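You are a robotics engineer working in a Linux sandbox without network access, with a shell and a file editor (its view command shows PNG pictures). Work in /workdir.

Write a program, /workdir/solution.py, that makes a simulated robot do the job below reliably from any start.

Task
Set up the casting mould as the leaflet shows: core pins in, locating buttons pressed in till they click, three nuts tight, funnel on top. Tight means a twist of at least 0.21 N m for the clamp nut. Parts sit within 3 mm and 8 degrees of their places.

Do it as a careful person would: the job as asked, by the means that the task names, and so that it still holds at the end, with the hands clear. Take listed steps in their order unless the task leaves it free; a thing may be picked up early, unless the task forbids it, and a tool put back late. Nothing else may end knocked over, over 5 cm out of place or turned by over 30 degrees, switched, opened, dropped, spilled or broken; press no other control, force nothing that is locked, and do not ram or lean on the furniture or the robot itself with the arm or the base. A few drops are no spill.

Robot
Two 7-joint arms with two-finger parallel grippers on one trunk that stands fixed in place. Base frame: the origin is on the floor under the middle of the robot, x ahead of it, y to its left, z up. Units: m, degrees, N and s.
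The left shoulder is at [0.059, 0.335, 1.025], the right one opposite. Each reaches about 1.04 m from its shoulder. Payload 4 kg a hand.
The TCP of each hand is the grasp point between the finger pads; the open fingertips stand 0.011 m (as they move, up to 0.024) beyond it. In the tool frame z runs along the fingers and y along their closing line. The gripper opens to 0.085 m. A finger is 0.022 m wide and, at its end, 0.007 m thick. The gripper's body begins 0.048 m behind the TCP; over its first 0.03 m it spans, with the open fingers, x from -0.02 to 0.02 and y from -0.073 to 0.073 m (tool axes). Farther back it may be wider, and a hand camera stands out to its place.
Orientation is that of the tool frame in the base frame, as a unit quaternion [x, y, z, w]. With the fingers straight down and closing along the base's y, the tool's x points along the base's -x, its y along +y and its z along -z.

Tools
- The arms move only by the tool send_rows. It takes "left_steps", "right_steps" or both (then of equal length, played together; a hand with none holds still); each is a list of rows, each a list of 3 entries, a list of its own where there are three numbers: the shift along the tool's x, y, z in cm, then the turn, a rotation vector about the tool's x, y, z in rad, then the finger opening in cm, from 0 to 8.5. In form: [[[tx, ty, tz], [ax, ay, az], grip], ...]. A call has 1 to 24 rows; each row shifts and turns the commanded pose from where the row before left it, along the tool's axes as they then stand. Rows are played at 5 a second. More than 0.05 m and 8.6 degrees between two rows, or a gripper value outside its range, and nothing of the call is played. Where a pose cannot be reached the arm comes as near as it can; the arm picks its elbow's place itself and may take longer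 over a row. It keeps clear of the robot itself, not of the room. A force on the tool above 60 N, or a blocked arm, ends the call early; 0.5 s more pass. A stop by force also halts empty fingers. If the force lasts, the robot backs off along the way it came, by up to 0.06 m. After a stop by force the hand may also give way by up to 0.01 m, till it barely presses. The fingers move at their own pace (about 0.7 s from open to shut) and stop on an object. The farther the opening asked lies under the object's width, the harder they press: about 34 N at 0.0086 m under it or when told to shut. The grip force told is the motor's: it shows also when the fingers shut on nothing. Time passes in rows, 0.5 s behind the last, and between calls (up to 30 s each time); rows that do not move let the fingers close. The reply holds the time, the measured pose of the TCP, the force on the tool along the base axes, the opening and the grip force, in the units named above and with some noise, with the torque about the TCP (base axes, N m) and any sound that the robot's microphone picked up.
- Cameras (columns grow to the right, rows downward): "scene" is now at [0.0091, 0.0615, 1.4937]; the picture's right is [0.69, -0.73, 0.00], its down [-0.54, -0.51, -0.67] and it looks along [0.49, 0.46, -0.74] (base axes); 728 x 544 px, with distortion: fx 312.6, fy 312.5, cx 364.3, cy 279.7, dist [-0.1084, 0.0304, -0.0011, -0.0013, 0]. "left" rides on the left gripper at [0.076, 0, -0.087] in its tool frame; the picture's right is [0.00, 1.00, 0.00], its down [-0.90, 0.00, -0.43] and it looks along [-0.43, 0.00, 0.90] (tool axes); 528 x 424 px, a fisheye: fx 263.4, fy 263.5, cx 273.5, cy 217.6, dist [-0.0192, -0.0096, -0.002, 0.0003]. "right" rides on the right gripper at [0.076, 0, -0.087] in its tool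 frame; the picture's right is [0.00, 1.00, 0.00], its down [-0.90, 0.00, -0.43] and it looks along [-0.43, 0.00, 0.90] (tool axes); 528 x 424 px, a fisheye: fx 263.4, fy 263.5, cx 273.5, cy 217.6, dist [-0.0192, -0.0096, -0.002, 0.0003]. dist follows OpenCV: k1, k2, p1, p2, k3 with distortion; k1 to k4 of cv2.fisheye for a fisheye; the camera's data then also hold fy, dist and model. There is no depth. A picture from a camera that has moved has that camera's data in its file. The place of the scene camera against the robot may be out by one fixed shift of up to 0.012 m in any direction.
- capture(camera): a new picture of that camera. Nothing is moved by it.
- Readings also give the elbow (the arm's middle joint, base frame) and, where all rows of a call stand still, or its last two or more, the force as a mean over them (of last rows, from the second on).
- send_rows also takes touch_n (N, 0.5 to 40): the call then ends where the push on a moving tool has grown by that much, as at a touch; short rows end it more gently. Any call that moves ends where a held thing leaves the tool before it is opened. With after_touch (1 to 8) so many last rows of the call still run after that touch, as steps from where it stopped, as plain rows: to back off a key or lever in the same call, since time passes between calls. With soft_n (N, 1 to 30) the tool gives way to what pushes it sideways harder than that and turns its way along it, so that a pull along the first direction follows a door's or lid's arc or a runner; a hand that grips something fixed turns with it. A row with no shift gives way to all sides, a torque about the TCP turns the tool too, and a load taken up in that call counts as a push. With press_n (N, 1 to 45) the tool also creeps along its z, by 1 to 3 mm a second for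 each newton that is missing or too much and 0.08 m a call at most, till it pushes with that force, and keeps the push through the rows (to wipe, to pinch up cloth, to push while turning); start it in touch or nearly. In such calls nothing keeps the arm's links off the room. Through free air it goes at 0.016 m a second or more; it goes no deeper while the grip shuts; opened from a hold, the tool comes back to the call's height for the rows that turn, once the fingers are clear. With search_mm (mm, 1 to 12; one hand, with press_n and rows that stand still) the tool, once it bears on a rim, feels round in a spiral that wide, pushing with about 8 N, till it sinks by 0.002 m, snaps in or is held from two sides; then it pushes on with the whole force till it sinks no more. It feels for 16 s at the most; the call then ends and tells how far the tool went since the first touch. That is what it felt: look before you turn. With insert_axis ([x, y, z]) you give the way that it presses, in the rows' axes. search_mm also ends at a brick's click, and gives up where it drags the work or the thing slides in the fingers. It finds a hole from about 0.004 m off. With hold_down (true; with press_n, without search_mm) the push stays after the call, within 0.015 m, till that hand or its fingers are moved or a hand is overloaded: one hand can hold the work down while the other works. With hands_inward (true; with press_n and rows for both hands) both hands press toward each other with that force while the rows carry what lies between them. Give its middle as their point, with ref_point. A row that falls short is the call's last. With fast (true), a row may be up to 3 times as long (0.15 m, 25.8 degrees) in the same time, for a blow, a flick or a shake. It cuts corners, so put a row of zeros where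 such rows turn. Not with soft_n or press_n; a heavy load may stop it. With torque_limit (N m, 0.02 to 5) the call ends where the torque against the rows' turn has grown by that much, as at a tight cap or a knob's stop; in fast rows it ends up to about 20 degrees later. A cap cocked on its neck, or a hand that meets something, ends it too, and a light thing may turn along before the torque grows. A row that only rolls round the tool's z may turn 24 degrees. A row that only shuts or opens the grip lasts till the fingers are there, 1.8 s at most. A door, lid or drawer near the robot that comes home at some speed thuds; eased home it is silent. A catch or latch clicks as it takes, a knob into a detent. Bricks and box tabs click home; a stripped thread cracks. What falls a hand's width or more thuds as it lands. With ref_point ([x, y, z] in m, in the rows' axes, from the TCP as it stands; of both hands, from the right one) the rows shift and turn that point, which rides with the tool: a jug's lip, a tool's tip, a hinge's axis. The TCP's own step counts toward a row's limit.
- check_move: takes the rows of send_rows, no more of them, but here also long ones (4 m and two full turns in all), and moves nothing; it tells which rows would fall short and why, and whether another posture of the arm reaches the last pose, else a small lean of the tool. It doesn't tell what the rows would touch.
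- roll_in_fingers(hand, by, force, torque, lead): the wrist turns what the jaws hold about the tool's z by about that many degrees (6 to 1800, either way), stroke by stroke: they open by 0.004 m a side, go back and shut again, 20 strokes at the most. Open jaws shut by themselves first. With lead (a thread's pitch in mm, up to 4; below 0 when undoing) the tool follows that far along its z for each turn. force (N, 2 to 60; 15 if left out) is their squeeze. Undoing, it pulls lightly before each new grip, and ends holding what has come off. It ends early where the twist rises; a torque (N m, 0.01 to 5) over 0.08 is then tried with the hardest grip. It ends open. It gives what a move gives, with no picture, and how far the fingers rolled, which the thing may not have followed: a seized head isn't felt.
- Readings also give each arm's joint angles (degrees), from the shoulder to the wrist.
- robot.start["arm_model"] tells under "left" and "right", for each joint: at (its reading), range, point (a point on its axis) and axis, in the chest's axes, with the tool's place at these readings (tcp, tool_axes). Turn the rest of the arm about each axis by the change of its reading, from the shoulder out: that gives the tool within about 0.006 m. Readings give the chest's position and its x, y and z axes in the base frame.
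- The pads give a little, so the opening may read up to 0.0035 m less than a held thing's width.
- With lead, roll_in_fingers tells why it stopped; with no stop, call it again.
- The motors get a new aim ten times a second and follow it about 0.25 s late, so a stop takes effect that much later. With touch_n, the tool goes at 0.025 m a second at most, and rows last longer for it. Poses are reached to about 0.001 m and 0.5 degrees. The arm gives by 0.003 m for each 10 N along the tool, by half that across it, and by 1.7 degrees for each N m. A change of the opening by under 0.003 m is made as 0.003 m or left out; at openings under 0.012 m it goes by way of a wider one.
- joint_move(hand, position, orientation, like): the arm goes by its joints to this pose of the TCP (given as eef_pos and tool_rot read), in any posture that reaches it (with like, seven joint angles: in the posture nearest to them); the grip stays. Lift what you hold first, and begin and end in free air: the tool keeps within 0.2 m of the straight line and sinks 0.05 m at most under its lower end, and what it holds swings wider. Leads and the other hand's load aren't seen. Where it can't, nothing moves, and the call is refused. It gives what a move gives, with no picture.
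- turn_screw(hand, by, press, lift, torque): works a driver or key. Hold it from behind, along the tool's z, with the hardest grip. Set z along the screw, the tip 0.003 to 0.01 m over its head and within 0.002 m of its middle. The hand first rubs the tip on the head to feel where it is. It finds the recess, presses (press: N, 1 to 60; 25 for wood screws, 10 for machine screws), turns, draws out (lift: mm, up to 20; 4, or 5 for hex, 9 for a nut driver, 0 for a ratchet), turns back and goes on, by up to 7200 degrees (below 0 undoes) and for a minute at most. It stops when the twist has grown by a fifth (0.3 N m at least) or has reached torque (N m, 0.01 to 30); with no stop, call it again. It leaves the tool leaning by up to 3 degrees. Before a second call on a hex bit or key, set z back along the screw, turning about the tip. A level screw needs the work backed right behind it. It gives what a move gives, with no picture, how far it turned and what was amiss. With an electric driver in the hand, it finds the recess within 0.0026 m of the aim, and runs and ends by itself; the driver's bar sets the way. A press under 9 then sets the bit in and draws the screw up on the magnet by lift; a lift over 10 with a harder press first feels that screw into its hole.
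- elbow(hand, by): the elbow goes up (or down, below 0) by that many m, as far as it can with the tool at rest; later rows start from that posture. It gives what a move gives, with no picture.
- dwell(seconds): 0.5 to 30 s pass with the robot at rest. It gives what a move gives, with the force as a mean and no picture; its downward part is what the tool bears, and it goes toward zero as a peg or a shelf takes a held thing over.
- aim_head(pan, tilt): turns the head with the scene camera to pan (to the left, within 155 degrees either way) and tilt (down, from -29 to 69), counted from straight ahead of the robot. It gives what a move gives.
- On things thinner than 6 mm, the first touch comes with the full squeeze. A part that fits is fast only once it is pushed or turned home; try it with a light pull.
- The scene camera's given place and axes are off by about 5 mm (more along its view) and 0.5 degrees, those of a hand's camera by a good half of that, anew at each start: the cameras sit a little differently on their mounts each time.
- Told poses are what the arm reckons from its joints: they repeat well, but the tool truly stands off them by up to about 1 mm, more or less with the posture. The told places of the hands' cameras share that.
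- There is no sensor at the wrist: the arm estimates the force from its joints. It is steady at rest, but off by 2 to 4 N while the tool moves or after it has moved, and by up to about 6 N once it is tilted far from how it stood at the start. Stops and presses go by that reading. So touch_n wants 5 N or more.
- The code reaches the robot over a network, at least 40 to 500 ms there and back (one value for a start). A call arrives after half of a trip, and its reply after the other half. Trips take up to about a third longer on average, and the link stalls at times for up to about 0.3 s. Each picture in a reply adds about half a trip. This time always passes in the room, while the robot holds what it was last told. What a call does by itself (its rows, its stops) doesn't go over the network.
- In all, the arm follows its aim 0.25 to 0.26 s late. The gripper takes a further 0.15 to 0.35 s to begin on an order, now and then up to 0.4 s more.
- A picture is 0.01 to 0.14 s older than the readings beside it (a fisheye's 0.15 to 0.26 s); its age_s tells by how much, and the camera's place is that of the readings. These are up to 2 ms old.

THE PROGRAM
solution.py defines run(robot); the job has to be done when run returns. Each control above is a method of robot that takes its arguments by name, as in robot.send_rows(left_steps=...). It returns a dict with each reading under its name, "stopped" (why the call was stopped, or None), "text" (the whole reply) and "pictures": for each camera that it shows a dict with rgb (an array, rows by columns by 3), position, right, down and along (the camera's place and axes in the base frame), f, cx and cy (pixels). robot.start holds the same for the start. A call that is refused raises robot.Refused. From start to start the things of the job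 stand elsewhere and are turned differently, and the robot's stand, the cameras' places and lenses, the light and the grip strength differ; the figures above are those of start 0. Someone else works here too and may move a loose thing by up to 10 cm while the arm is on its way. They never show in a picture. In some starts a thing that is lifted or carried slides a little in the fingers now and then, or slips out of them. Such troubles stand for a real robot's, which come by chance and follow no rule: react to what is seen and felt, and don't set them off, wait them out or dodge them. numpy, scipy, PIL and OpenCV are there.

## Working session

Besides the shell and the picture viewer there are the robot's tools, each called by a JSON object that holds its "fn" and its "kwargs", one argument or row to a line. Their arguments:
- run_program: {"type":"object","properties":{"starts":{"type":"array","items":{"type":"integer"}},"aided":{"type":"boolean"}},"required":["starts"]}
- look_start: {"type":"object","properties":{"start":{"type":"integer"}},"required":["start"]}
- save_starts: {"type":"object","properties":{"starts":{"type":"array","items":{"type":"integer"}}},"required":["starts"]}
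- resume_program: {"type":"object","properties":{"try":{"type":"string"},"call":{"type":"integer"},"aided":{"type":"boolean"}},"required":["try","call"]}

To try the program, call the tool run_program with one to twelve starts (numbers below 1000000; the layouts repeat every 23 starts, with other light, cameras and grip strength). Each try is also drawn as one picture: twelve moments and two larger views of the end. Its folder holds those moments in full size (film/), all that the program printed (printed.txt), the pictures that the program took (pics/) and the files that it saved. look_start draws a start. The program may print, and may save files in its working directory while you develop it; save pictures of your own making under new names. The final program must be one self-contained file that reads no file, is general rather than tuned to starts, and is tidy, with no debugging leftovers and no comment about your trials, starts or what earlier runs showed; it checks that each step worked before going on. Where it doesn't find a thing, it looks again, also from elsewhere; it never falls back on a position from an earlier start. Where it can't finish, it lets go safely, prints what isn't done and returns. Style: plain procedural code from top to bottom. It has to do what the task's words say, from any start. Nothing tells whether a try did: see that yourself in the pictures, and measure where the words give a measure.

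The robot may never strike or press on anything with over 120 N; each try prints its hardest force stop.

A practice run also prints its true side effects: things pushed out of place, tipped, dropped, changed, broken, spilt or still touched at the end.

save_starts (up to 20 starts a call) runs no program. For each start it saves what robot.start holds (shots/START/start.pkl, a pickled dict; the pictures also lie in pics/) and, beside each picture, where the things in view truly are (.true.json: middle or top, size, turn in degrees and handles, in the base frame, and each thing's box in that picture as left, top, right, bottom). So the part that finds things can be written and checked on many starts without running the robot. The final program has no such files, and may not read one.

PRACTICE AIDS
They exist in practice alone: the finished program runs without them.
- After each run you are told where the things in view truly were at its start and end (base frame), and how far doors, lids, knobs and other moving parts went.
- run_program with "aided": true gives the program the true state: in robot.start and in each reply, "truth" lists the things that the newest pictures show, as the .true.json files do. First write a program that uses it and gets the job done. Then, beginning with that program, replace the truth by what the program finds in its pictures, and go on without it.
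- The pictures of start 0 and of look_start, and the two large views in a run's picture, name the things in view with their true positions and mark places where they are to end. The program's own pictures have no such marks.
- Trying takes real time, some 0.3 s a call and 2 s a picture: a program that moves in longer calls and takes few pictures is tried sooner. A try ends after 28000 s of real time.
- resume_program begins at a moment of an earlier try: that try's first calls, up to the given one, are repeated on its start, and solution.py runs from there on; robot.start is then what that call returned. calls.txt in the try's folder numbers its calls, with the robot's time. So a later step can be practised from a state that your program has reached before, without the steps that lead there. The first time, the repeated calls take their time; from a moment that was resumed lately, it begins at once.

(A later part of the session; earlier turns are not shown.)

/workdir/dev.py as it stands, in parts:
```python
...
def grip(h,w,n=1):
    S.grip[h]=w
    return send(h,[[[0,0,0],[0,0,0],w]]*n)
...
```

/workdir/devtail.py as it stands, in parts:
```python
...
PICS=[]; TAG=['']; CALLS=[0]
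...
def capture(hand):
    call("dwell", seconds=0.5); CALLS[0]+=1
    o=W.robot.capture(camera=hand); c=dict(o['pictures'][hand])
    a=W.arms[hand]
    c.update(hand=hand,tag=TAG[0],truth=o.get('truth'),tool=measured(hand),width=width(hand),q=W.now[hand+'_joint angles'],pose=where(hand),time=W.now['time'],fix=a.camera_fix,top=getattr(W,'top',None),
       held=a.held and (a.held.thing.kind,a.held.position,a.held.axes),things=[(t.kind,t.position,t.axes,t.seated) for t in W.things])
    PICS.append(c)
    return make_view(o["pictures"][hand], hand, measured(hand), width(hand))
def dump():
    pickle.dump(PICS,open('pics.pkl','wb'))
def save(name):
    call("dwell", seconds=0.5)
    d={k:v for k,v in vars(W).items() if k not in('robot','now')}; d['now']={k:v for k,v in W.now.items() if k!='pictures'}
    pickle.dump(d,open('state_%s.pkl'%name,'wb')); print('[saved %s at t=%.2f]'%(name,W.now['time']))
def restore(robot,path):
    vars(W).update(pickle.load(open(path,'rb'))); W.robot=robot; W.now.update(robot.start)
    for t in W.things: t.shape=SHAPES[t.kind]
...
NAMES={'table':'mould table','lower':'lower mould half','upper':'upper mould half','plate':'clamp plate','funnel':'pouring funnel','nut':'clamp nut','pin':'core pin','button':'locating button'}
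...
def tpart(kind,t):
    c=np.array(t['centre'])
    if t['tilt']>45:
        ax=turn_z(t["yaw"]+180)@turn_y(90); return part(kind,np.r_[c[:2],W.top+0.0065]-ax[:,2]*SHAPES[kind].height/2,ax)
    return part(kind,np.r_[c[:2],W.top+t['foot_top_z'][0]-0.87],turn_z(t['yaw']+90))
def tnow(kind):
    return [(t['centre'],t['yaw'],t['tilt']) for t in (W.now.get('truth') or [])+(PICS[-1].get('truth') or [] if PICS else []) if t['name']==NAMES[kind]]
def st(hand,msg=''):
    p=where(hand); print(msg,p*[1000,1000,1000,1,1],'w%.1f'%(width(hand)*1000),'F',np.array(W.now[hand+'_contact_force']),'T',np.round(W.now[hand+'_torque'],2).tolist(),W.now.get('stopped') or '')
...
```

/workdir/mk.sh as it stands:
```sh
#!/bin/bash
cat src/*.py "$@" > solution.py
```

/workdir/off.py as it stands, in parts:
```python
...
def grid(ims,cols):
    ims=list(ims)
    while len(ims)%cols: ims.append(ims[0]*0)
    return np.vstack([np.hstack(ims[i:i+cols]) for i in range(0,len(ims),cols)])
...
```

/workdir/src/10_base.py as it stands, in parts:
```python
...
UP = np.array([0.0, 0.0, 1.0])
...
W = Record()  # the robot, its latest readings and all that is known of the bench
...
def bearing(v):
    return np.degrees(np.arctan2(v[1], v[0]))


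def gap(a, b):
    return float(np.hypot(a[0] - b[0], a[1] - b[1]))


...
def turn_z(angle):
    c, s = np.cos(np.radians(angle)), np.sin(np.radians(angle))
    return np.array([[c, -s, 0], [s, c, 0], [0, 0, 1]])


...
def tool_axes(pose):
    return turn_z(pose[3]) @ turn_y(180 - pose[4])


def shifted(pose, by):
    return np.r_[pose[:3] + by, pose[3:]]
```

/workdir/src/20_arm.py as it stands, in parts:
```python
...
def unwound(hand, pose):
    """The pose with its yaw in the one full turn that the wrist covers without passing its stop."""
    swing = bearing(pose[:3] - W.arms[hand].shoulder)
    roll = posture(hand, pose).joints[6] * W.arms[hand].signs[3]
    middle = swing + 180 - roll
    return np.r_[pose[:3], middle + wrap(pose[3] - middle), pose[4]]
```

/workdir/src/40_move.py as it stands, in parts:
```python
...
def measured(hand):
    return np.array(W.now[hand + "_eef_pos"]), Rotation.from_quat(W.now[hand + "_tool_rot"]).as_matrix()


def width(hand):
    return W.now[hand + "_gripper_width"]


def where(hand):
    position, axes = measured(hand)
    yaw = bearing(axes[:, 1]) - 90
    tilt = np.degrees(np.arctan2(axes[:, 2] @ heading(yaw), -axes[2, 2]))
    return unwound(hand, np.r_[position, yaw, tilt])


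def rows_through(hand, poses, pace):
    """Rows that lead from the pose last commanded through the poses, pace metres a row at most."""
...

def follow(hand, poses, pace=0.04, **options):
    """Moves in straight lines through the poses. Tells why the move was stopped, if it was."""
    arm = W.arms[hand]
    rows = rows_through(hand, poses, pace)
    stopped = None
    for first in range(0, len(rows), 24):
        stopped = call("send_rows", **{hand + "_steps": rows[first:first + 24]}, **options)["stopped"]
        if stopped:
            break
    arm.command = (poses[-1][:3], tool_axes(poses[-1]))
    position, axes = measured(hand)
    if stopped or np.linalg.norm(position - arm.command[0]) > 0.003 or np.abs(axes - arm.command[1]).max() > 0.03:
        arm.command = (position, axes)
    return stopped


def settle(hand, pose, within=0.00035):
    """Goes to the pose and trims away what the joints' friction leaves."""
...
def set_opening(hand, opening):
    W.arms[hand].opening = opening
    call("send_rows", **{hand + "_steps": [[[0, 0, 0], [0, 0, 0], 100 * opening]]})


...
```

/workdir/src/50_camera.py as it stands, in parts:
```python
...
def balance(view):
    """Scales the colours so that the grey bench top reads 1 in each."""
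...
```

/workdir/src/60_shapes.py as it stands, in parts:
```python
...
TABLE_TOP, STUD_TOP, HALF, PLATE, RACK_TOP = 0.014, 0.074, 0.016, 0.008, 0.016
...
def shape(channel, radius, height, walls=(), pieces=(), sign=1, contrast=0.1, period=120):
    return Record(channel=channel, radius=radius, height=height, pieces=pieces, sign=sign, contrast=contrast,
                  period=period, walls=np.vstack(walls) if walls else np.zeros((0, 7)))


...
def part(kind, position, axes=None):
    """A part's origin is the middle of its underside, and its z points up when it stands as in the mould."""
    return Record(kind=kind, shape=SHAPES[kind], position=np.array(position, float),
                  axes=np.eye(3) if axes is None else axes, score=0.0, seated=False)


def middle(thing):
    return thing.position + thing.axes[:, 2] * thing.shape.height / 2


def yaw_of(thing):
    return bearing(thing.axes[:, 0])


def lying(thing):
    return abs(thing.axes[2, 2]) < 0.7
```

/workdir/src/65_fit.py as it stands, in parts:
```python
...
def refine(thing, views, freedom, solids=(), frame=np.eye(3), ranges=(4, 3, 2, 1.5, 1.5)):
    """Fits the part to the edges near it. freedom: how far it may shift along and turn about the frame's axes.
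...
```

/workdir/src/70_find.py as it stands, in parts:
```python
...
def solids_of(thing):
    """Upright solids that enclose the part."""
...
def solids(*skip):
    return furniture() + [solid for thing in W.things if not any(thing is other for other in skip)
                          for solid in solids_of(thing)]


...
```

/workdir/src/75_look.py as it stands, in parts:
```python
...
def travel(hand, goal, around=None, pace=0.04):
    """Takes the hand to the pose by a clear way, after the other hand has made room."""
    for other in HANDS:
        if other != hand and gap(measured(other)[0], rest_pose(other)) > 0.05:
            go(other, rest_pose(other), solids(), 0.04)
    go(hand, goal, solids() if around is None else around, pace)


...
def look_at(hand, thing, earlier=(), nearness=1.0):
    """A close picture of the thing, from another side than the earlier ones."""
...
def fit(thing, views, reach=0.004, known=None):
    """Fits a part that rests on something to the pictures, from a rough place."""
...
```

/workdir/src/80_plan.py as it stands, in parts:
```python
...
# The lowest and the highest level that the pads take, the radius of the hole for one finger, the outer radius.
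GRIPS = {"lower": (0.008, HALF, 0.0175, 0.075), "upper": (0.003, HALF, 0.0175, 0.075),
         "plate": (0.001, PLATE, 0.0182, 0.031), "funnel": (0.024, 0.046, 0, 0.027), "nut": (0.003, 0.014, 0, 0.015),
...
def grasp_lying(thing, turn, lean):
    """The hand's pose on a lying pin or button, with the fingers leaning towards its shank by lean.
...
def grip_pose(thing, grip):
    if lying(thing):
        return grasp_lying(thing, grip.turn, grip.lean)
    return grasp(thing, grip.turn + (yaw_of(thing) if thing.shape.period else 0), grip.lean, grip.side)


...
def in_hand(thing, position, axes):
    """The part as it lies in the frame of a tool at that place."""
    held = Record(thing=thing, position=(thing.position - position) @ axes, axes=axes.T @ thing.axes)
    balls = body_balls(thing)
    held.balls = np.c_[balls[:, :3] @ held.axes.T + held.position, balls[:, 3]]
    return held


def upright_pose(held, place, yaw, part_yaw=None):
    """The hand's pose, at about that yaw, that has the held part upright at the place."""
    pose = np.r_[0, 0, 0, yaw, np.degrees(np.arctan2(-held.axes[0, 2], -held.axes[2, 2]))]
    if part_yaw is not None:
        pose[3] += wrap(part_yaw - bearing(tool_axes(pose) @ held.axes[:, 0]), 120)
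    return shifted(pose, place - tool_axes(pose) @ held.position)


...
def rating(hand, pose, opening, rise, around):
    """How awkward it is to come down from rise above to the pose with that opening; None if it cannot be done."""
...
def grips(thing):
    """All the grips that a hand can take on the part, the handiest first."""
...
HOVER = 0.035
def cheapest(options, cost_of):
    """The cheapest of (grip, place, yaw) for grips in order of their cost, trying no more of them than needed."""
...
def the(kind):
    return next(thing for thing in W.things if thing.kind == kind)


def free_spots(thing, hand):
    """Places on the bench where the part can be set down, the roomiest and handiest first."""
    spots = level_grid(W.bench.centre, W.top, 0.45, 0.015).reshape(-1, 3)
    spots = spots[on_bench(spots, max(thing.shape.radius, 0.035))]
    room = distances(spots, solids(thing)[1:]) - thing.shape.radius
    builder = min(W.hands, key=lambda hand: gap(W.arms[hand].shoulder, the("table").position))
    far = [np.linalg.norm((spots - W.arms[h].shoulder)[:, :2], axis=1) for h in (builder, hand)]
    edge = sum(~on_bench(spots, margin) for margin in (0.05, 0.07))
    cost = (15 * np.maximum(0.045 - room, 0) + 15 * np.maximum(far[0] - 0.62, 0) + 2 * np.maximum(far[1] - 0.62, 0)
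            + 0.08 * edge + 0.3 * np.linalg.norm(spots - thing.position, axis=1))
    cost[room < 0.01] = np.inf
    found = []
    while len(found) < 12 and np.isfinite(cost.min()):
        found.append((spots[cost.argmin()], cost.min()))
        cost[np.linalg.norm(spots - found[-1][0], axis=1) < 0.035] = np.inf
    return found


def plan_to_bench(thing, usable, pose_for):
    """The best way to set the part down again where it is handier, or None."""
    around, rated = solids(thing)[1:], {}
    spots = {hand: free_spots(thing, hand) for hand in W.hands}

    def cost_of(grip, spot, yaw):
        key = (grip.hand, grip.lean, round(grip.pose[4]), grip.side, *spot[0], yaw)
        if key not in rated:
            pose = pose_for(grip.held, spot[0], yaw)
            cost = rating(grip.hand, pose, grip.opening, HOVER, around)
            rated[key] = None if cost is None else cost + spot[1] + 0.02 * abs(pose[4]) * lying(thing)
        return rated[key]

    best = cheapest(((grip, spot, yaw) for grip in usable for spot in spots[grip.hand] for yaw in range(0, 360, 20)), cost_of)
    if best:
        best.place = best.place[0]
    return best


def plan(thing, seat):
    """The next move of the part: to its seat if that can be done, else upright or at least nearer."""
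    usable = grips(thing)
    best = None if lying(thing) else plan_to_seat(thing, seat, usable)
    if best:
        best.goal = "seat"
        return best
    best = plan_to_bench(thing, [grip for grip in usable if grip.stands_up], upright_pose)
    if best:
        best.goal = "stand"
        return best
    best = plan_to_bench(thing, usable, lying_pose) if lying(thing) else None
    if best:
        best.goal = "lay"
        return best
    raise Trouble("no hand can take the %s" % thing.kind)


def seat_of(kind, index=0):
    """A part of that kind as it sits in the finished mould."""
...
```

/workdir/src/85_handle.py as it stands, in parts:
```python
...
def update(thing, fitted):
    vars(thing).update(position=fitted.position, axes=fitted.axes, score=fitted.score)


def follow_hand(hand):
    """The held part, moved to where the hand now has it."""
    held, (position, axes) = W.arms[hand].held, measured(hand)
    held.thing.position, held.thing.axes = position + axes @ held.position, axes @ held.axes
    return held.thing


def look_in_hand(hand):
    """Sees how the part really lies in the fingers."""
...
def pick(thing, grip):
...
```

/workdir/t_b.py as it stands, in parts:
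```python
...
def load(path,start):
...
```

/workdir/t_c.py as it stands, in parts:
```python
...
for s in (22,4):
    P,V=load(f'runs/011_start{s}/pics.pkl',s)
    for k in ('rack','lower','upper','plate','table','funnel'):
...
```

```bash
cd /workdir && python3 - <<'EOF'
s=open('src/40_move.py').read()
s=s.replace('''def follow(hand, poses, pace=0.04, **options):
    """Moves in straight lines through the poses. Tells why the move was stopped, if it was."""
    arm = W.arms[hand]
    rows = rows_through(hand, poses, pace)
''','''def follow(hand, poses, pace=0.04, **options):
    """Moves in straight lines through the poses. Tells why the move was stopped, if it was."""
    arm = W.arms[hand]
    rows = rows_through(hand, poses, pace) + [[[0, 0, 0], [0, 0, 0], 100 * arm.opening]] * 2
''')
open('src/40_move.py','w').write(s)
s=open('src/80_plan.py').read()
s=s.replace('"lower": (0.008,','"lower": (0.007,')
open('src/80_plan.py','w').write(s)
EOF
cat > e7.py <<'EOF'
def see(h,m):
    a=W.arms[h]; look_in_hand(h); st(h,m); print('   ',a.held.position*1000,(a.held.axes[:,2]*57.3),'%.2f'%bearing(a.held.axes[:,0]),'%.2f'%a.held.thing.score)
def run(robot):
    restore(robot,'/workdir/runs/012_start22/state_a.pkl')
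    try:
        L=the('lower'); T=the('table'); h='left'; a=W.arms[h]
        TAG[0]='table'; V=[]
        for k in range(2): V.append(look_at(h,T,V))
        update(T,fit(T,V,0.004)); print('table',T.position*1000,yaw_of(T),T.score)
        for k in range(4):
            TAG[0]='lower'; v=look_at(h,L); L.position[2]=0.87; L.axes=turn_z(yaw_of(L)); update(L,fit(L,[v],0.05)); print('lower',L.position*1000,yaw_of(L),L.score)
            p=plan(L,seat_of('lower'))
            pick(L,p.grip); see(h,'picked'); print(W.now[h+'_grip_force'])
            seat=seat_of('lower'); pose=unwound(h,upright_pose(a.held,seat.position,p.yaw,yaw_of(seat)))
            rise=STUD_TOP-TABLE_TOP
            try: travel(h,shifted(pose,(rise+0.006)*UP),solids(L)); break
            except Trouble as e:
                st(h,e); a.held=None; L.position[2]=0.87
        see(h,'above')
        pose=unwound(h,upright_pose(a.held,seat.position,p.yaw,yaw_of(seat)))
        settle(h,shifted(pose,(rise+0.002)*UP)); st(h,'settled'); print(pose*[1000,1000,1000,1,1])
        W.p,W.pose=p,pose; save('b')
        for dz in (-0.004,-0.01,-0.025,-0.045,-0.064):
            s=follow(h,[shifted(pose,(rise+dz)*UP)],pace=0.004,touch_n=8); st(h,dz)
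            if s: break
        print(W.now['text'])
        set_opening(h,p.grip.opening); a.held=None; st(h,'open')
        follow(h,[shifted(where(h),0.07*UP)]); capture(h); print(tnow('lower'),tnow('table'))
        update(L,seat); L.seated=True
        save('c')
    finally: dump()
EOF
./mk.sh devtail.py e7.py
```

```text
(no output)
```

{"fn": "resume_program", "kwargs": {
  "try": "012_start22",
  "call": 16,
  "aided": true
}}

```text
start 22: the program ran to its end; ended at 94 s after 40 calls; force stops 0; side effects: none; picture: runs/014_start22/film.png
truly, at the start (base frame, m): mould table middle [0.535, 0.39, 0.907], turned -90.0 degrees; lower mould half middle [0.435, 0.56, 0.878], turned -70.0 degrees; core pin middle [0.343, 0.421, 0.882], turned -126.0 degrees; core pin middle [0.516, 0.279, 0.882], turned 46.0 degrees; core pin middle [0.388, 0.25, 0.882], turned 68.0 degrees; upper mould half middle [0.613, 0.57, 0.878], turned -105.0 degrees; clamp plate middle [0.433, 0.73, 0.874], turned -87.0 degrees; pouring funnel middle [0.653, 0.341, 0.893], turned -84.0 degrees; locating button middle [0.346, 0.723, 0.877], turned -92.0 degrees; locating button middle [0.428, 0.288, 0.877], turned -37.0 degrees; locating button middle [0.619, 0.255, 0.877], turned 167.0 degrees; clamp nut middle [0.73, 0.304, 0.877], turned 48.0 degrees; clamp nut middle [0.818, 0.334, 0.877], turned -10.0 degrees; clamp nut middle [0.801, 0.248, 0.877], turned -68.0 degrees; fan setting middle [0.581, -0.1, 0.807], turned -90.0 degrees
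truly, at the end (base frame, m): mould table middle [0.535, 0.39, 0.907], turned -90.0 degrees; lower mould half middle [0.536, 0.39, 0.892], turned -90.0 degrees; core pin middle [0.343, 0.421, 0.882], turned -126.0 degrees; core pin middle [0.516, 0.279, 0.882], turned 46.0 degrees; core pin middle [0.388, 0.25, 0.882], turned 68.0 degrees; upper mould half middle [0.613, 0.57, 0.878], turned -105.0 degrees; clamp plate middle [0.433, 0.73, 0.874], turned -87.0 degrees; pouring funnel middle [0.653, 0.341, 0.893], turned -84.0 degrees; locating button middle [0.346, 0.723, 0.877], turned -92.0 degrees; locating button middle [0.428, 0.288, 0.877], turned -37.0 degrees; locating button middle [0.619, 0.255, 0.877], turned 167.0 degrees; clamp nut middle [0.73, 0.304, 0.877], turned 48.0 degrees; clamp nut middle [0.818, 0.334, 0.877], turned -10.0 degrees; clamp nut middle [0.801, 0.248, 0.877], turned -68.0 degrees; leaflet middle [0.801, 0.6, 1.003], turned -90.0 degrees; top drawer middle [0.543, 0.53, 0.738], slid to 0.0 (shut 0.0, open 0.445)
truly, parts that move: top drawer slides from 0 (shut) to 445 (open) mm: 0 at the start, 0 to 0 on the way, 0 at the end; second drawer slides from 0 (shut) to 445 (open) mm: 0 at the start, 0 to 0 on the way, 0 at the end
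table [533.9 389.6 870. ] -0.4578364550395591 0.5294189228569987
lower [434.2 560.3 870. ] 20.018576459427198 0.6883827891317768
picked [441.7 603.2 914.9 170.1  -0.2] w58.7 F [-0.9  0.5 -4.7] T [0.05, -0.09, -0.07] 
    [-0.9 45.  27.4] [  0.8   0.8 -57.3] -29.86 0.40
18.4
above [557.5 428.5 977.4 149.7  -0.7] w58.7 F [-2.1  0.6 -4. ] T [0.06, -0.3, 0.0] 
    [-0.2 45.1 29.1] [ -0.6  -0.5 -57.3] -29.90 0.23
settled [556.3 427.  973.3 149.8   0.4] w58.7 F [-0.7  3.2 -1. ] T [-0.02, -0.14, 0.02] 
[557.2 428.2 913.1 149.6   0.6]
[saved b at t=84.90]
-0.004 [556.8 428.  966.6 149.9   0.5] w60.4 F [ 0.7  2.9 -1.6] T [0.18, -0.11, 0.0] 
-0.01 [557.2 427.8 961.3 149.9   0.3] w60.4 F [-1.   3.5  0.4] T [-0.11, -0.35, 0.04] 
-0.025 [556.9 427.9 954.6 149.9   0.4] w60.4 F [-1.1  2.2 -4. ] T [0.16, -0.2, 0.02] stopped in row 4 (left hand): the force on the tool changed by as much as was asked; the commanded pose now lies on the row's line, as far along as the tool got
time: 89.0
left_eef_pos: [0.5569, 0.4279, 0.9546]
left_tool_rot: [0.966, -0.26, -0.003, -0.002]
left_contact_force: [-1.1, 2.2, -4.0]
left_torque: [0.16, -0.2, 0.02]
left_gripper_width: 0.0604
left_grip_force: 20.6
left_joint angles: [-25.4, 33.5, -24.2, 80.8, 14.4, 68.9, 29.8]
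left_elbow: [0.265, 0.4342, 1.3769]
right_eef_pos: [0.336, -0.5613, 1.2248]
right_tool_rot: [-0.087, 0.996, 0.0, -0.001]
right_contact_force: [0.6, 0.1, -0.9]
right_torque: [-0.01, 0.04, 0.01]
right_gripper_width: 0.0851
right_grip_force: 0.0
right_joint angles: [-37.8, 8.2, 3.0, 64.6, -0.4, 107.3, -129.4]
right_elbow: [0.1039, -0.371, 1.4409]
left joints allow a turn about the tool's z of: [180.0, -260.0]
chest position: [0.0003, 0.0001, 1.0246]
chest axes: [[1.0, 0.0, -0.0001], [0.0, 1.0, -0.0001], [0.0001, 0.0001, 1.0]]
head pan, tilt: [39.1, 46.8]
stopped in row 4 (left hand): the force on the tool changed by as much as was asked; the commanded pose now lies on the row's line, as far along as the tool got
open [556.2 427.2 954.9 149.9   0.4] w75.9 F [-0.5  1.7 -0.8] T [-0.08, -0.04, -0.08] 
[([0.536, 0.39, 0.892], -90.0, 0), ([0.536, 0.39, 0.892], -90.0, 0)] [([0.535, 0.39, 0.907], -90.0, 0), ([0.535, 0.39, 0.907], -90.0, 0)]
[saved c at t=94.00]
```

```bash
cd /workdir && cat > rs.sh <<'EOF'
#!/bin/bash
# prints call number for saved states of a run
grep -o "saved .* at t=[0-9.]*" runs/$1/printed.txt | while read a n b t; do t=${t#t=}; echo -n "$n: "; awk -v t=$t '$4=="dwell" && ($2-t)^2<0.006{print $1}' runs/$1/calls.txt; done
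EOF
chmod +x rs.sh; ./rs.sh 014_start22; tail -3 runs/014_start22/calls.txt
cat >> devtail.py <<'EOF'
def see(h,m):
    a=W.arms[h]; look_in_hand(h); st(h,m); print('   ',a.held.position*1000,(a.held.axes[:,2]*57.3),'%.2f'%bearing(a.held.axes[:,0]),'%.2f'%a.held.thing.score)
def extra():
    return [l for l in W.now['text'].split('\n') if not l.startswith(('left_','right_','time','chest','head','left joints','right joints','stopped in'))]
EOF
cat > e7.py <<'EOF'
def run(robot):
    restore(robot,'/workdir/runs/014_start22/state_b.pkl')
    try:
        L=the('lower'); T=the('table'); h='left'; a=W.arms[h]; pose=W.pose; rise=STUD_TOP-TABLE_TOP
        for off in ([0,0,0],[1,0,0],[-1,0,0],[2,0,0],[0,2,0],[0,-2,0],[0,0,1],[0,0,-1]):
            p=pose+[off[0]/1000,off[1]/1000,rise,0,0]
            c=seat_of('lower').position; p[:3]=c+turn_z(off[2])@(p[:3]-c); p[3]+=off[2]
            follow(h,[shifted(p,0.004*UP)]); p0=where(h)
            s=follow(h,[shifted(p,-0.015*UP)],pace=0.003,touch_n=15); q=where(h)
            print(off,(p0-p)*[1000,1000,1000,1,1],(q-p)*[1000,1000,1000,1,1],W.now[h+'_contact_force'],round(width(h)*1000,1),bool(s))
            q[2]=p[2]+0.005; follow(h,[q],pace=0.004)
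        see(h,'after'); print(tnow('table'))
    finally: dump()
EOF
./mk.sh devtail.py e7.py
```

```text
b: 48
c: 56
54 92.7 s dwell
55 92.8 s capture
56 94.0 s dwell
```

{"fn": "resume_program", "kwargs": {
  "try": "014_start22",
  "call": 48,
  "aided": true
}}

```text
start 22: the program ran to its end; ended at 129 s after 26 calls; force stops 0; side effects: mould lower is still touched; picture: runs/015_start22/film.png
truly, at the start (base frame, m): mould table middle [0.535, 0.39, 0.907], turned -90.0 degrees; lower mould half middle [0.435, 0.56, 0.878], turned -70.0 degrees; core pin middle [0.343, 0.421, 0.882], turned -126.0 degrees; core pin middle [0.516, 0.279, 0.882], turned 46.0 degrees; core pin middle [0.388, 0.25, 0.882], turned 68.0 degrees; upper mould half middle [0.613, 0.57, 0.878], turned -105.0 degrees; clamp plate middle [0.433, 0.73, 0.874], turned -87.0 degrees; pouring funnel middle [0.653, 0.341, 0.893], turned -84.0 degrees; locating button middle [0.346, 0.723, 0.877], turned -92.0 degrees; locating button middle [0.428, 0.288, 0.877], turned -37.0 degrees; locating button middle [0.619, 0.255, 0.877], turned 167.0 degrees; clamp nut middle [0.73, 0.304, 0.877], turned 48.0 degrees; clamp nut middle [0.818, 0.334, 0.877], turned -10.0 degrees; clamp nut middle [0.801, 0.248, 0.877], turned -68.0 degrees; fan setting middle [0.581, -0.1, 0.807], turned -90.0 degrees
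truly, at the end (base frame, m): mould table middle [0.535, 0.39, 0.907], turned -90.0 degrees; lower mould half middle [0.534, 0.389, 0.96], turned -91.0 degrees; core pin middle [0.343, 0.421, 0.882], turned -126.0 degrees; core pin middle [0.516, 0.279, 0.882], turned 46.0 degrees; core pin middle [0.388, 0.25, 0.882], turned 68.0 degrees; upper mould half middle [0.613, 0.57, 0.878], turned -105.0 degrees; clamp plate middle [0.433, 0.73, 0.874], turned -87.0 degrees; pouring funnel middle [0.653, 0.341, 0.893], turned -84.0 degrees; locating button middle [0.428, 0.288, 0.877], turned -37.0 degrees; locating button middle [0.619, 0.255, 0.877], turned 167.0 degrees; clamp nut middle [0.73, 0.304, 0.877], turned 48.0 degrees; clamp nut middle [0.818, 0.334, 0.877], turned -10.0 degrees; clamp nut middle [0.801, 0.248, 0.877], turned -68.0 degrees; top drawer middle [0.543, 0.53, 0.738], slid to 0.0 (shut 0.0, open 0.445); leaflet middle [0.801, 0.6, 1.003], turned -90.0 degrees; second drawer middle [0.543, 0.53, 0.592], slid to 0.0 (shut 0.0, open 0.445)
truly, parts that move: top drawer slides from 0 (shut) to 445 (open) mm: 0 at the start, 0 to 0 on the way, 0 at the end; second drawer slides from 0 (shut) to 445 (open) mm: 0 at the start, 0 to 0 on the way, 0 at the end
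[0, 0, 0] [ 0.1 -1.1  1.2  0.2 -0.2] [ -0.7   0.2 -14.8   0.1  -0.1] [0.4, 0.4, -4.0] 60.4 False
[1, 0, 0] [-0.4  0.2  4.2 -0.  -0.1] [ -0.5   0.5 -14.8  -0.   -0.1] [0.4, 0.2, -4.1] 60.4 False
[-1, 0, 0] [-0.7 -0.2  4.1 -0.  -0.1] [  0.2  -0.1 -14.7   0.1  -0. ] [0.8, 0.8, -3.2] 60.4 False
[2, 0, 0] [-0.4  0.1  3.5 -0.  -0.1] [-0.9  0.1 -5.  -0.   0.1] [-0.3, 1.8, -2.5] 60.4 True
[0, 2, 0] [ 0.6  0.3  4.5 -0.  -0.1] [  0.9  -0.6 -13.9   0.2   0.1] [-1.2, -1.6, -1.4] 60.4 False
[0, -2, 0] [ 0.8  0.2  4.2 -0.  -0. ] [ 0.2  0.6 -3.6 -0.2 -0.2] [0.3, -0.3, -0.9] 60.4 True
[0, 0, 1] [ 0.8 -0.5  3.3  0.3 -0. ] [  0.4  -0.  -15.1   0.3  -0. ] [0.1, 1.3, -0.6] 60.4 False
[0, 0, -1] [ 0.  -0.5  3.6  0.   0.1] [-0.3  0.1 -4.  -0.1 -0.2] [-0.4, 0.8, -1.9] 60.4 True
after [557.6 427.3 977.8 149.1   0.4] w60.4 F [-1.5  3.3 -3.3] T [-0.23, -0.17, -0.01] 
    [-0.7 45.7 25.9] [ -0.6  -0.1 -57.3] -29.91 0.63
[([0.535, 0.39, 0.907], -90.0, 0), ([0.535, 0.39, 0.907], -90.0, 0)]
```

```bash
cd /workdir && cat > e7.py <<'EOF'
def refit_mould(view):
    T=the('table'); top=[t for t in W.things if t.seated and t.shape.period][-1]
    hide=[s for t in W.things if t is not top and t is not T for s in solids_of(t)]+solids_of(T)[1:]
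    f=refine(top,[view],[0.002,0.002,0,0,0,1],hide); d=f.position-top.position; turn=f.axes@top.axes.T
    print('   mould',d*1000,'%.2f %.2f'%(bearing(turn[:,0]),f.score))
    c=top.position.copy()
    for t in W.things:
        if t is T or t.seated: t.position=c+d+turn@(t.position-c); t.axes=turn@t.axes
def run(robot):
    restore(robot,'/workdir/runs/014_start22/state_c.pkl')
    try:
        h='left'; a=W.arms[h]
        TAG[0]='mould'; refit_mould(look_at(h,the('lower')))
        for i,P in enumerate([t for t in W.things if t.kind=='pin']):
            TAG[0]='pin'; v=look_at(h,P); update(P,fit(P,[v],0.004)); print('pin',P.position*1000,P.score)
            p=plan(P,seat_of('pin',i)); pick(P,p.grip); print(P.position*1000,P.score,W.now[h+'_grip_force'],a.held.position*1000)
            see(h,'picked')
            pose=unwound(h,upright_pose(a.held,seat_of('pin',i).position,p.yaw))
            travel(h,shifted(pose,0.016*UP),solids(P))
            v=look_in_hand(h); print('   ',a.held.position*1000,(a.held.axes[:,2]*57.3),P.score); refit_mould(v)
            pose=unwound(h,upright_pose(a.held,seat_of('pin',i).position,p.yaw))
            settle(h,shifted(pose,0.0105*UP)); print((where(h)-pose)*[1000,1000,1000,1,1])
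            s=follow(h,[shifted(pose,-0.002*UP)],pace=0.002,touch_n=8); print((where(h)-pose)*[1000,1000,1000,1,1],W.now[h+'_contact_force'],bool(s),extra())
            set_opening(h,p.grip.opening); a.held=None
            follow(h,[shifted(pose,0.03*UP)]); capture(h); print(tnow('pin')[:3])
            update(P,seat_of('pin',i)); P.seated=True
        save('d')
    finally: dump()
EOF
./mk.sh devtail.py e7.py
```

```text
(no output)
```

{"fn": "resume_program", "kwargs": {
  "try": "014_start22",
  "call": 56,
  "aided": true
}}

```text
start 22: the program ran to its end; ended at 211 s after 94 calls; force stops 0; side effects: none; picture: runs/016_start22/film.png
truly, at the start (base frame, m): mould table middle [0.535, 0.39, 0.907], turned -90.0 degrees; lower mould half middle [0.435, 0.56, 0.878], turned -70.0 degrees; core pin middle [0.343, 0.421, 0.882], turned -126.0 degrees; core pin middle [0.516, 0.279, 0.882], turned 46.0 degrees; core pin middle [0.388, 0.25, 0.882], turned 68.0 degrees; upper mould half middle [0.613, 0.57, 0.878], turned -105.0 degrees; clamp plate middle [0.433, 0.73, 0.874], turned -87.0 degrees; pouring funnel middle [0.653, 0.341, 0.893], turned -84.0 degrees; locating button middle [0.346, 0.723, 0.877], turned -92.0 degrees; locating button middle [0.428, 0.288, 0.877], turned -37.0 degrees; locating button middle [0.619, 0.255, 0.877], turned 167.0 degrees; clamp nut middle [0.73, 0.304, 0.877], turned 48.0 degrees; clamp nut middle [0.818, 0.334, 0.877], turned -10.0 degrees; clamp nut middle [0.801, 0.248, 0.877], turned -68.0 degrees; fan setting middle [0.581, -0.1, 0.807], turned -90.0 degrees
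truly, at the end (base frame, m): mould table middle [0.535, 0.39, 0.907], turned -90.0 degrees; lower mould half middle [0.536, 0.39, 0.892], turned -90.0 degrees; core pin middle [0.554, 0.42, 0.903], turned 174.0 degrees; core pin middle [0.5, 0.389, 0.903], turned 32.0 degrees; core pin middle [0.553, 0.359, 0.903], turned 84.0 degrees; upper mould half middle [0.613, 0.57, 0.878], turned -105.0 degrees; clamp plate middle [0.433, 0.73, 0.874], turned -87.0 degrees; pouring funnel middle [0.653, 0.341, 0.893], turned -84.0 degrees; locating button middle [0.346, 0.723, 0.877], turned -92.0 degrees; locating button middle [0.428, 0.288, 0.877], turned -37.0 degrees; locating button middle [0.619, 0.255, 0.877], turned 167.0 degrees; clamp nut middle [0.73, 0.304, 0.877], turned 48.0 degrees; clamp nut middle [0.818, 0.334, 0.877], turned -10.0 degrees; clamp nut middle [0.801, 0.248, 0.877], turned -68.0 degrees; top drawer middle [0.543, 0.53, 0.738], slid to 0.0 (shut 0.0, open 0.445); leaflet middle [0.801, 0.6, 1.003], turned -90.0 degrees
truly, parts that move: top drawer slides from 0 (shut) to 445 (open) mm: 0 at the start, 0 to 0 on the way, 0 at the end; second drawer slides from 0 (shut) to 445 (open) mm: 0 at the start, 0 to 0 on the way, 0 at the end
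   mould [ 0.8 -0.1 -0. ] 0.66 0.49
pin [341.9 420.4 870. ] 0.5
[341.7 420.4 870. ] 0.5614035087719298 20.9 [ 0.1  0.2 34.5]
picked [340.9 420.3 924.2 179.9  -0.1] w12.9 F [ 0.1  1.9 -0.6] T [-0.17, 0.06, -0.17] 
    [ 0.3  0.8 34.3] [ -2.   -0.3 -57.3] 35.90 0.81
    [ 0.4  0.7 34.3] [ -2.   -0.3 -57.3] 0.24
   mould [ 0.2  0.4 -0. ] -0.05 0.64
[ 0.3  0.2 10.4 -0.2  0. ]
[-0.3  0.1 -0.9 -0.2  0.3] [-1.8, 3.9, 4.2] False []
[([0.554, 0.42, 0.903], 174.0, 0), ([0.516, 0.279, 0.882], 46.0, 0), ([0.388, 0.25, 0.882], 68.0, 0)]
pin [515.  279.3 870. ] 0.41379310344827586
[515.  278.8 870. ] 0.49122807017543857 20.9 [ 0.4  0.1 33.5]
picked [514.2 278.3 923.6  74.8   0.2] w12.9 F [-1.2  1.5 -0.7] T [-0.18, 0.05, -0.09] 
    [-0.9  0.3 33.4] [  0.9  -0.1 -57.3] 118.80 0.33
    [-1.3  0.4 33.4] [  1.5  -0.1 -57.3] 0.4003998578523847
   mould [ 0.2  0.5 -0. ] -0.26 0.71
[ 0.  -0.5 10.2  0.   0.2]
[ 0.3 -0.2 -1.3  0.   0.2] [-0.1, 1.4, 1.0] False []
[([0.554, 0.42, 0.903], 174.0, 0), ([0.499, 0.389, 0.903], 32.0, 0), ([0.388, 0.25, 0.882], 68.0, 0)]
pin [387.3 250.  870. ] 0.46551724137931033
[387.8 250.4 870. ] 0.2982456140350877 20.2 [ 0.2 -0.3 33.4]
picked [387.7 249.7 923.5  29.8   0.2] w12.9 F [-2.6  1.1 -0.9] T [-0.14, -0.22, -0.1] 
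    [ 0.  -0.1 33.5] [  0.9  -0.1 -57.3] 51.79 0.38
    [-0.7  0.1 33.5] [  1.9  -0.2 -57.3] 0.43441705839543754
   mould [ 0.4 -0.1 -0. ] 0.16 0.77
[-0.2 -0.1 10.4 -0.1  0.3]
[ 0.   0.1 -1.3 -0.1  0.3] [-1.3, 0.1, 3.2] False []
[([0.554, 0.42, 0.903], 174.0, 0), ([0.5, 0.389, 0.903], 32.0, 0), ([0.553, 0.359, 0.903], 84.0, 0)]
[saved d at t=211.30]
```

```bash
cd /workdir && ./rs.sh 016_start22 && cat >> devtail.py <<'EOF'
def refit_mould(view):
    T=the('table'); top=[t for t in W.things if t.seated and t.shape.period][-1]
    hide=[s for t in W.things if t is not top and t is not T for s in solids_of(t)]+solids_of(T)[1:]
    f=refine(top,[view],[0.002,0.002,0,0,0,1],hide); d=f.position-top.position; turn=f.axes@top.axes.T
    print('   mould',d*1000,'%.2f %.2f'%(bearing(turn[:,0]),f.score))
    c=top.position.copy()
    for t in W.things:
        if t is T or t.seated: t.position=c+d+turn@(t.position-c); t.axes=turn@t.axes
def retruth(B):
    T=[t for t in PICS[-1]['truth'] if t['name']==NAMES[B.kind]]; t=min(T,key=lambda t:gap(t['centre'],middle(B)))
    print('   truth',t['centre'],t['yaw'],t['tilt'],'thought',middle(B)*1000,round(bearing(-B.axes[:,2]))); update(B,tpart(B.kind,t))
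EOF
python3 - <<'EOF'
s=open('src/80_plan.py').read()
old=s[s.index("def plan_to_bench"):s.index("def plan(thing, seat)")]
new='''def plan_to_bench(thing, usable, pose_for):
    """The best way to set the part down again where it is handier, or None."""
    around, rated = solids(thing)[1:], {}
    spots = {hand: free_spots(thing, hand) for hand in W.hands}

    def cost_of(grip, spot, yaw):
        key = (grip.hand, grip.lean, grip.turn * (pose_for is lying_pose), round(grip.pose[4]), grip.side, *spot[0], yaw)
        if key not in rated:
            pose = pose_for(grip.held, spot[0], yaw)
            costs = [rating(grip.hand, pose, grip.opening, HOVER, around), spot[1], 0.02 * abs(pose[4]) * lying(thing)]
            if pose_for is lying_pose and costs[0] is not None:
                axes = tool_axes(pose)
                laid = part(thing.kind, pose[:3] + axes @ grip.held.position, axes @ grip.held.axes)
                costs.append(rating(builder(), grasp_lying(laid, 0, 30)[0], 0.024, HOVER, around))
            rated[key] = None if None in costs else sum(costs)
        return rated[key]

    best = cheapest(((grip, spot, yaw) for grip in usable for spot in spots[grip.hand] for yaw in range(0, 360, 20)), cost_of)
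    if best:
        best.place = best.place[0]
    return best


def builder():
    return min(W.hands, key=lambda hand: gap(W.arms[hand].shoulder, the("table").position))


'''
s=s.replace(old,new)
s=s.replace('''    builder = min(W.hands, key=lambda hand: gap(W.arms[hand].shoulder, the("table").position))
''','').replace("for h in (builder, hand)]","for h in (builder(), hand)]")
open('src/80_plan.py','w').write(s)
EOF
cat > e7.py <<'EOF'
def pick2(thing, grip):
    hand, arm = grip.hand, W.arms[grip.hand]
    arm.opening = grip.opening
    travel(hand, shifted(grip.pose, HOVER * UP))
    view = balance(capture(hand))
    pose = unwound(hand, grip_pose(thing, grip)[0])
    if follow(hand, [pose], touch_n=7): st(hand,'touch')
    settle(hand, pose)
    set_opening(hand, 0); st(hand,'shut')
    arm.held = in_hand(thing, *measured(hand))
    follow(hand, [shifted(pose, 0.02 * UP)], pace=0.01)
def run(robot):
    restore(robot,'/workdir/runs/016_start22/state_d.pkl')
    try:
        h='left'; a=W.arms[h]
        for i,B in enumerate([t for t in W.things if t.kind=='button']):
          for n in range(4):
            TAG[0]='button'; v=look_at(h,B); retruth(B); B.position+=[-0.0007,0.0003,0]
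            seat=seat_of('button',i)
            p=plan(B,seat)
            if p.goal=='stand':
                p=plan_to_bench(B,[g for g in grips(B) if g.stands_up and g.lean==(30,20,45)[i]],upright_pose) or p; p.goal='stand'
            print(i,p.goal,p.grip.lean,p.grip.turn,p.place*1000,p.yaw)
            TAG[0]='hover'; pick2(B,p.grip); TAG[0]='held'; capture(h)
            if p.goal!='seat':
                pose=unwound(h,(upright_pose if p.goal=='stand' else lying_pose)(a.held,p.place,p.yaw))
                travel(h,shifted(pose,0.02*UP),solids(B)); capture(h); follow_hand(h); print([t for t in tnow('button') if gap(t[0],B.position)<0.03][:1],middle(B)*1000)
                follow(h,[shifted(pose,0.0004*UP)],pace=0.004); st(h,'down'); follow_hand(h)
                set_opening(h,p.grip.opening); a.held=None
                follow(h,[shifted(pose,0.035*UP)],pace=0.01)
                continue
            pose=unwound(h,upright_pose(a.held,seat.position,p.yaw))
            travel(h,shifted(pose,0.016*UP),solids(B))
            v=look_in_hand(h); print('   ',a.held.position*1000,(a.held.axes[:,2]*57.3),B.score); refit_mould(v)
            pose=unwound(h,upright_pose(a.held,seat_of('button',i).position,p.yaw))
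            settle(h,shifted(pose,0.0105*UP)); print((where(h)-pose)*[1000,1000,1000,1,1])
            s=follow(h,[shifted(pose,-0.002*UP)],pace=0.002,touch_n=8); print((where(h)-pose)*[1000,1000,1000,1,1],W.now[h+'_contact_force'],bool(s),extra())
            W.p,W.pose=p,pose; save('e%d'%i)
            set_opening(h,p.grip.opening); a.held=None
            follow(h,[shifted(pose,0.03*UP)]); capture(h); print(tnow('button')[:3])
            update(B,seat_of('button',i)); B.seated=True
            break
        save('f')
    finally: dump()
EOF
./mk.sh devtail.py e7.py
```

```text
d: 150
```

{"fn": "resume_program", "kwargs": {
  "try": "016_start22",
  "call": 150,
  "aided": true
}}

```text
start 22: the program ran to its end; ended at 630 s after 263 calls; force stops 0; side effects: none; picture: runs/017_start22/film.png
truly, at the start (base frame, m): mould table middle [0.535, 0.39, 0.907], turned -90.0 degrees; lower mould half middle [0.435, 0.56, 0.878], turned -70.0 degrees; core pin middle [0.343, 0.421, 0.882], turned -126.0 degrees; core pin middle [0.516, 0.279, 0.882], turned 46.0 degrees; core pin middle [0.388, 0.25, 0.882], turned 68.0 degrees; upper mould half middle [0.613, 0.57, 0.878], turned -105.0 degrees; clamp plate middle [0.433, 0.73, 0.874], turned -87.0 degrees; pouring funnel middle [0.653, 0.341, 0.893], turned -84.0 degrees; locating button middle [0.346, 0.723, 0.877], turned -92.0 degrees; locating button middle [0.428, 0.288, 0.877], turned -37.0 degrees; locating button middle [0.619, 0.255, 0.877], turned 167.0 degrees; clamp nut middle [0.73, 0.304, 0.877], turned 48.0 degrees; clamp nut middle [0.818, 0.334, 0.877], turned -10.0 degrees; clamp nut middle [0.801, 0.248, 0.877], turned -68.0 degrees; fan setting middle [0.581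, -0.1, 0.807], turned -90.0 degrees
truly, at the end (base frame, m): mould table middle [0.535, 0.39, 0.907], turned -90.0 degrees; lower mould half middle [0.536, 0.39, 0.892], turned -90.0 degrees; core pin middle [0.554, 0.42, 0.903], turned 174.0 degrees; core pin middle [0.5, 0.389, 0.903], turned 32.0 degrees; core pin middle [0.553, 0.359, 0.903], turned 84.0 degrees; upper mould half middle [0.613, 0.57, 0.878], turned -105.0 degrees; clamp plate middle [0.433, 0.73, 0.874], turned -87.0 degrees; pouring funnel middle [0.653, 0.341, 0.893], turned -84.0 degrees; locating button middle [0.531, 0.662, 0.877], turned -11.0 degrees; locating button middle [0.422, 0.599, 0.876], turned 136.0 degrees; locating button middle [0.421, 0.501, 0.876], turned -8.0 degrees; clamp nut middle [0.73, 0.304, 0.877], turned 48.0 degrees; clamp nut middle [0.801, 0.248, 0.877], turned -68.0 degrees; top drawer middle [0.543, 0.53, 0.738], slid to 0.0 (shut 0.0, open 0.445); leaflet middle [0.801, 0.6, 1.003], turned -90.0 degrees; second drawer middle [0.543, 0.53, 0.592], slid to 0.0 (shut 0.0, open 0.445)
truly, parts that move: top drawer slides from 0 (shut) to 445 (open) mm: 0 at the start, 0 to 0 on the way, 0 at the end; second drawer slides from 0 (shut) to 445 (open) mm: 0 at the start, 0 to 0 on the way, 0 at the end
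. ] T [0.04, -0.03, 0.03] 
[([0.44, 0.501, 0.876], -7.0, 90)] [420.  499.4 896. ]
down [417.5 496.5 899.3  80.2  -0.1] w12.9 F [-4.1 -0.8 10.5] T [0.05, -0.2, -0.02] 
   truth [0.418, 0.499, 0.877] -8.0 90 thought [418.9 499.1 880.5] 60
1 stand 30 0 [525. 665. 870.] 160
shut [402.8 502.2 900.6 351.8  30.5] w0.0 F [-3.9  1.8  7.1] T [-0.16, 0.09, -0.07] 
[] [524.8 664.8 900.3]
down [502.1 672.  895.  159.7 -59.6] w0.0 F [-0.7  2.5  0.5] T [-0.27, 0.23, -0.05] 
   truth [0.394, 0.606, 0.877] 78.0 90 thought [525.  664.4 880.3] -97
1 stand 45 180 [390. 605. 870.] 340
shut [389.8 589.8 895.4 257.8 -45.2] w0.0 F [-0.6  0.8 -0.5] T [0.14, 0.22, -0.04] stopped in row 1 (left hand): the held thing left the tool; the commanded pose is now the measured one
[] [390.6 605.  900. ]
down [372.7 611.8 896.4 339.8  44.8] w0.0 F [-1.3  1.6 -0.2] T [-0.25, 0.06, 0.06] 
   truth [0.403, 0.633, 0.877] -112.0 90 thought [390.4 605.2 879.5] -120
1 stand 30 0 [525. 665. 870.] 160
shut [407.4 646.  898.8 247.7  29.8] w13.5 F [0.5 0.3 1.7] T [-0.14, -0.24, 0.05] 
[([0.524, 0.662, 0.898], -4.0, 82)] [525.  664.6 900.4]
down [503.5 672.6 894.4 159.8 -60.2] w13.5 F [-0.9  1.5 -1.5] T [-0.17, -0.09, 0.06] 
   truth [0.446, 0.5, 0.876] -8.0 90 thought [619.  255.  876.5] 167
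2 stand 30 0 [450. 650. 870.] 300
shut [431.6 502.3 898.9 351.9  30.6] w13.2 F [-2.8  2.2  4.4] T [-0.3, 0.02, -0.01] 
[([0.449, 0.648, 0.898], -62.0, 83)] [450.4 649.6 900.1]
down [461.6 630.2 894.8 299.9 -59.5] w13.2 F [ 0.   0.4 -0.7] T [0.34, 0.18, -0.1] 
   truth [0.449, 0.648, 0.876] -70.0 90 thought [450.3 649.6 881. ] 39
2 lay 0 180 [450. 635. 870.] 0
shut [447.3 651.2 896.  109.8  -0.1] w20.1 F [ 0.5 -0.4  0.7] T [0.1, 0.16, 0.01] 
[([0.45, 0.635, 0.896], 179.0, 91)] [449.8 635.6 895.5]
down [453.2 635.6 895.9 359.5  -0. ] w20.1 F [-1.6  0.5  2.7] T [-0.05, -0.06, 0.09] 
   truth [0.45, 0.636, 0.876] 179.0 90 thought [450.2 635.8 876.4] 180
2 stand 30 0 [420. 605. 870.] 320
shut [463.8 637.  901.5 178.7  29.7] w0.0 F [0.7 2.  5.2] T [0.04, 0.13, -0.28] 
[] [419.9 605.1 900.3]
down [438.4 588.4 895.2 319.9 -60.3] w0.0 F [-2.2 -0.8 -0.4] T [0.25, -0.1, -0.48] 
   truth [0.445, 0.637, 0.877] 172.0 90 thought [420.  605.4 880.7] 42
2 stand 30 0 [420. 605. 870.] 320
shut [458.5 634.7 899.9 171.8  30.1] w13.5 F [-0.5  0.3  2.2] T [0.02, -0.05, -0.08] 
[([0.419, 0.603, 0.9], 118.0, 83)] [419.9 604.3 900.4]
down [438.  589.8 894.8 319.9 -59.8] w13.5 F [ 0.4 -1.5  1.3] T [0.13, -0.03, -0.27] 
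[saved f at t=629.70]
```

```bash
cd /workdir && head -32 runs/017_start22/printed.txt | cut -c1-170; cat > t_d.py <<'EOF'
from off import *
P=pickle.load(open(sys.argv[1]+'/pics.pkl','rb'))
ims=[]
for i,c in enumerate(P):
    if c['tag'] in sys.argv[2].split(','):
        im=cv2.resize(c['rgb'][215:305,230:320,::-1],(260,260),interpolation=cv2.INTER_CUBIC)
        im=np.clip(im*1.4,0,255).astype(np.uint8)
        cv2.putText(im,'%d t%d w%.0f'%(i,c['pose'][4],c['width']*1000),(3,14),0,0.5,(0,255,255)); ims.append(im)
cv2.imwrite('v/a.png',grid(ims[:24],6))
EOF
python3 t_d.py runs/017_start22 held
```

```text
   truth [0.346, 0.723, 0.877] -92.0 90 thought [346.  723.  876.5] -92
0 lay 0 0 [390. 605. 870.] 0
shut [345.8 726.6 895.4 267.7   0.2] w13.2 F [-1.   1.1 -1. ] T [-0.09, -0.07, -0.01] 
[([0.39, 0.605, 0.898], -91.0, 91)] [390.1 605.2 897.1]
down [386.7 605.9 896.8 360.1   0.7] w12.9 F [-0.8  1.4 -0.3] T [-0.14, -0.07, -0.04] 
   truth [0.39, 0.602, 0.877] -91.0 90 thought [390.2 605.5 877.9] 0
0 stand 30 0 [495. 515. 870.] 120
shut [389.2 617.7 900.8 269.1  29.9] w0.0 F [-3.   3.   6.8] T [-0.12, -0.37, 0.07] 
[] [495.2 514.9 899.9]
down [483.  536.2 895.8 120.3 -60.1] w0.0 F [-3.1  3.1 -1.8] T [-0.51, -0.45, 0.35] 
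   truth [0.428, 0.288, 0.877] -37.0 90 thought [495.  515.1 880.4] -50
0 lay 0 160 [435. 500. 870.] 80
shut [424.6 290.4 894.7 123.1   0.2] w14.9 F [-2.4  1.   0.3] T [-0.07, -0.32, -0.06] 
[([0.433, 0.498, 0.897], 156.0, 91)] [434.1 500.1 896.5]
down [435.1 503.8 906.6  80.    0.6] w0.0 F [ 0.4  1.8 -1. ] T [-0.19, 0.24, 0.04] stopped in row 5 (left hand): the held thing left the tool; the commanded pose is now t
   truth [0.437, 0.5, 0.877] -8.0 90 thought [435.6 500.6 888.4] -80
0 stand 30 0 [480. 530. 870.] 120
shut [421.7 504.7 900.9 352.   30.1] w0.0 F [-3.   4.5  7.2] T [-0.24, 0.16, -0.08] 
[] [479.4 529.8 900.7]
down [465.5 549.5 896.  119.9 -59.8] w0.0 F [-1.7  2.2 -1. ] T [-0.38, -0.32, 0.21] 
   truth [0.619, 0.255, 0.877] 167.0 90 thought [428.  288.  876.5] -37
1 lay 0 20 [420. 500. 870.] 80
shut [621.1 254.8 895.3 187.1  -0.2] w14.9 F [-1.   0.3  0. ] T [0.04, -0.03, 0.03] 
[([0.44, 0.501, 0.876], -7.0, 90)] [420.  499.4 896. ]
down [417.5 496.5 899.3  80.2  -0.1] w12.9 F [-4.1 -0.8 10.5] T [0.05, -0.2, -0.02] 
   truth [0.418, 0.499, 0.877] -8.0 90 thought [418.9 499.1 880.5] 60
1 stand 30 0 [525. 665. 870.] 160
shut [402.8 502.2 900.6 351.8  30.5] w0.0 F [-3.9  1.8  7.1] T [-0.16, 0.09, -0.07] 
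[] [524.8 664.8 900.3]
down [502.1 672.  895.  159.7 -59.6] w0.0 F [-0.7  2.5  0.5] T [-0.27, 0.23, -0.05] 
   truth [0.394, 0.606, 0.877] 78.0 90 thought [525.  664.4 880.3] -97
1 stand 45 180 [390. 605. 870.] 340
```

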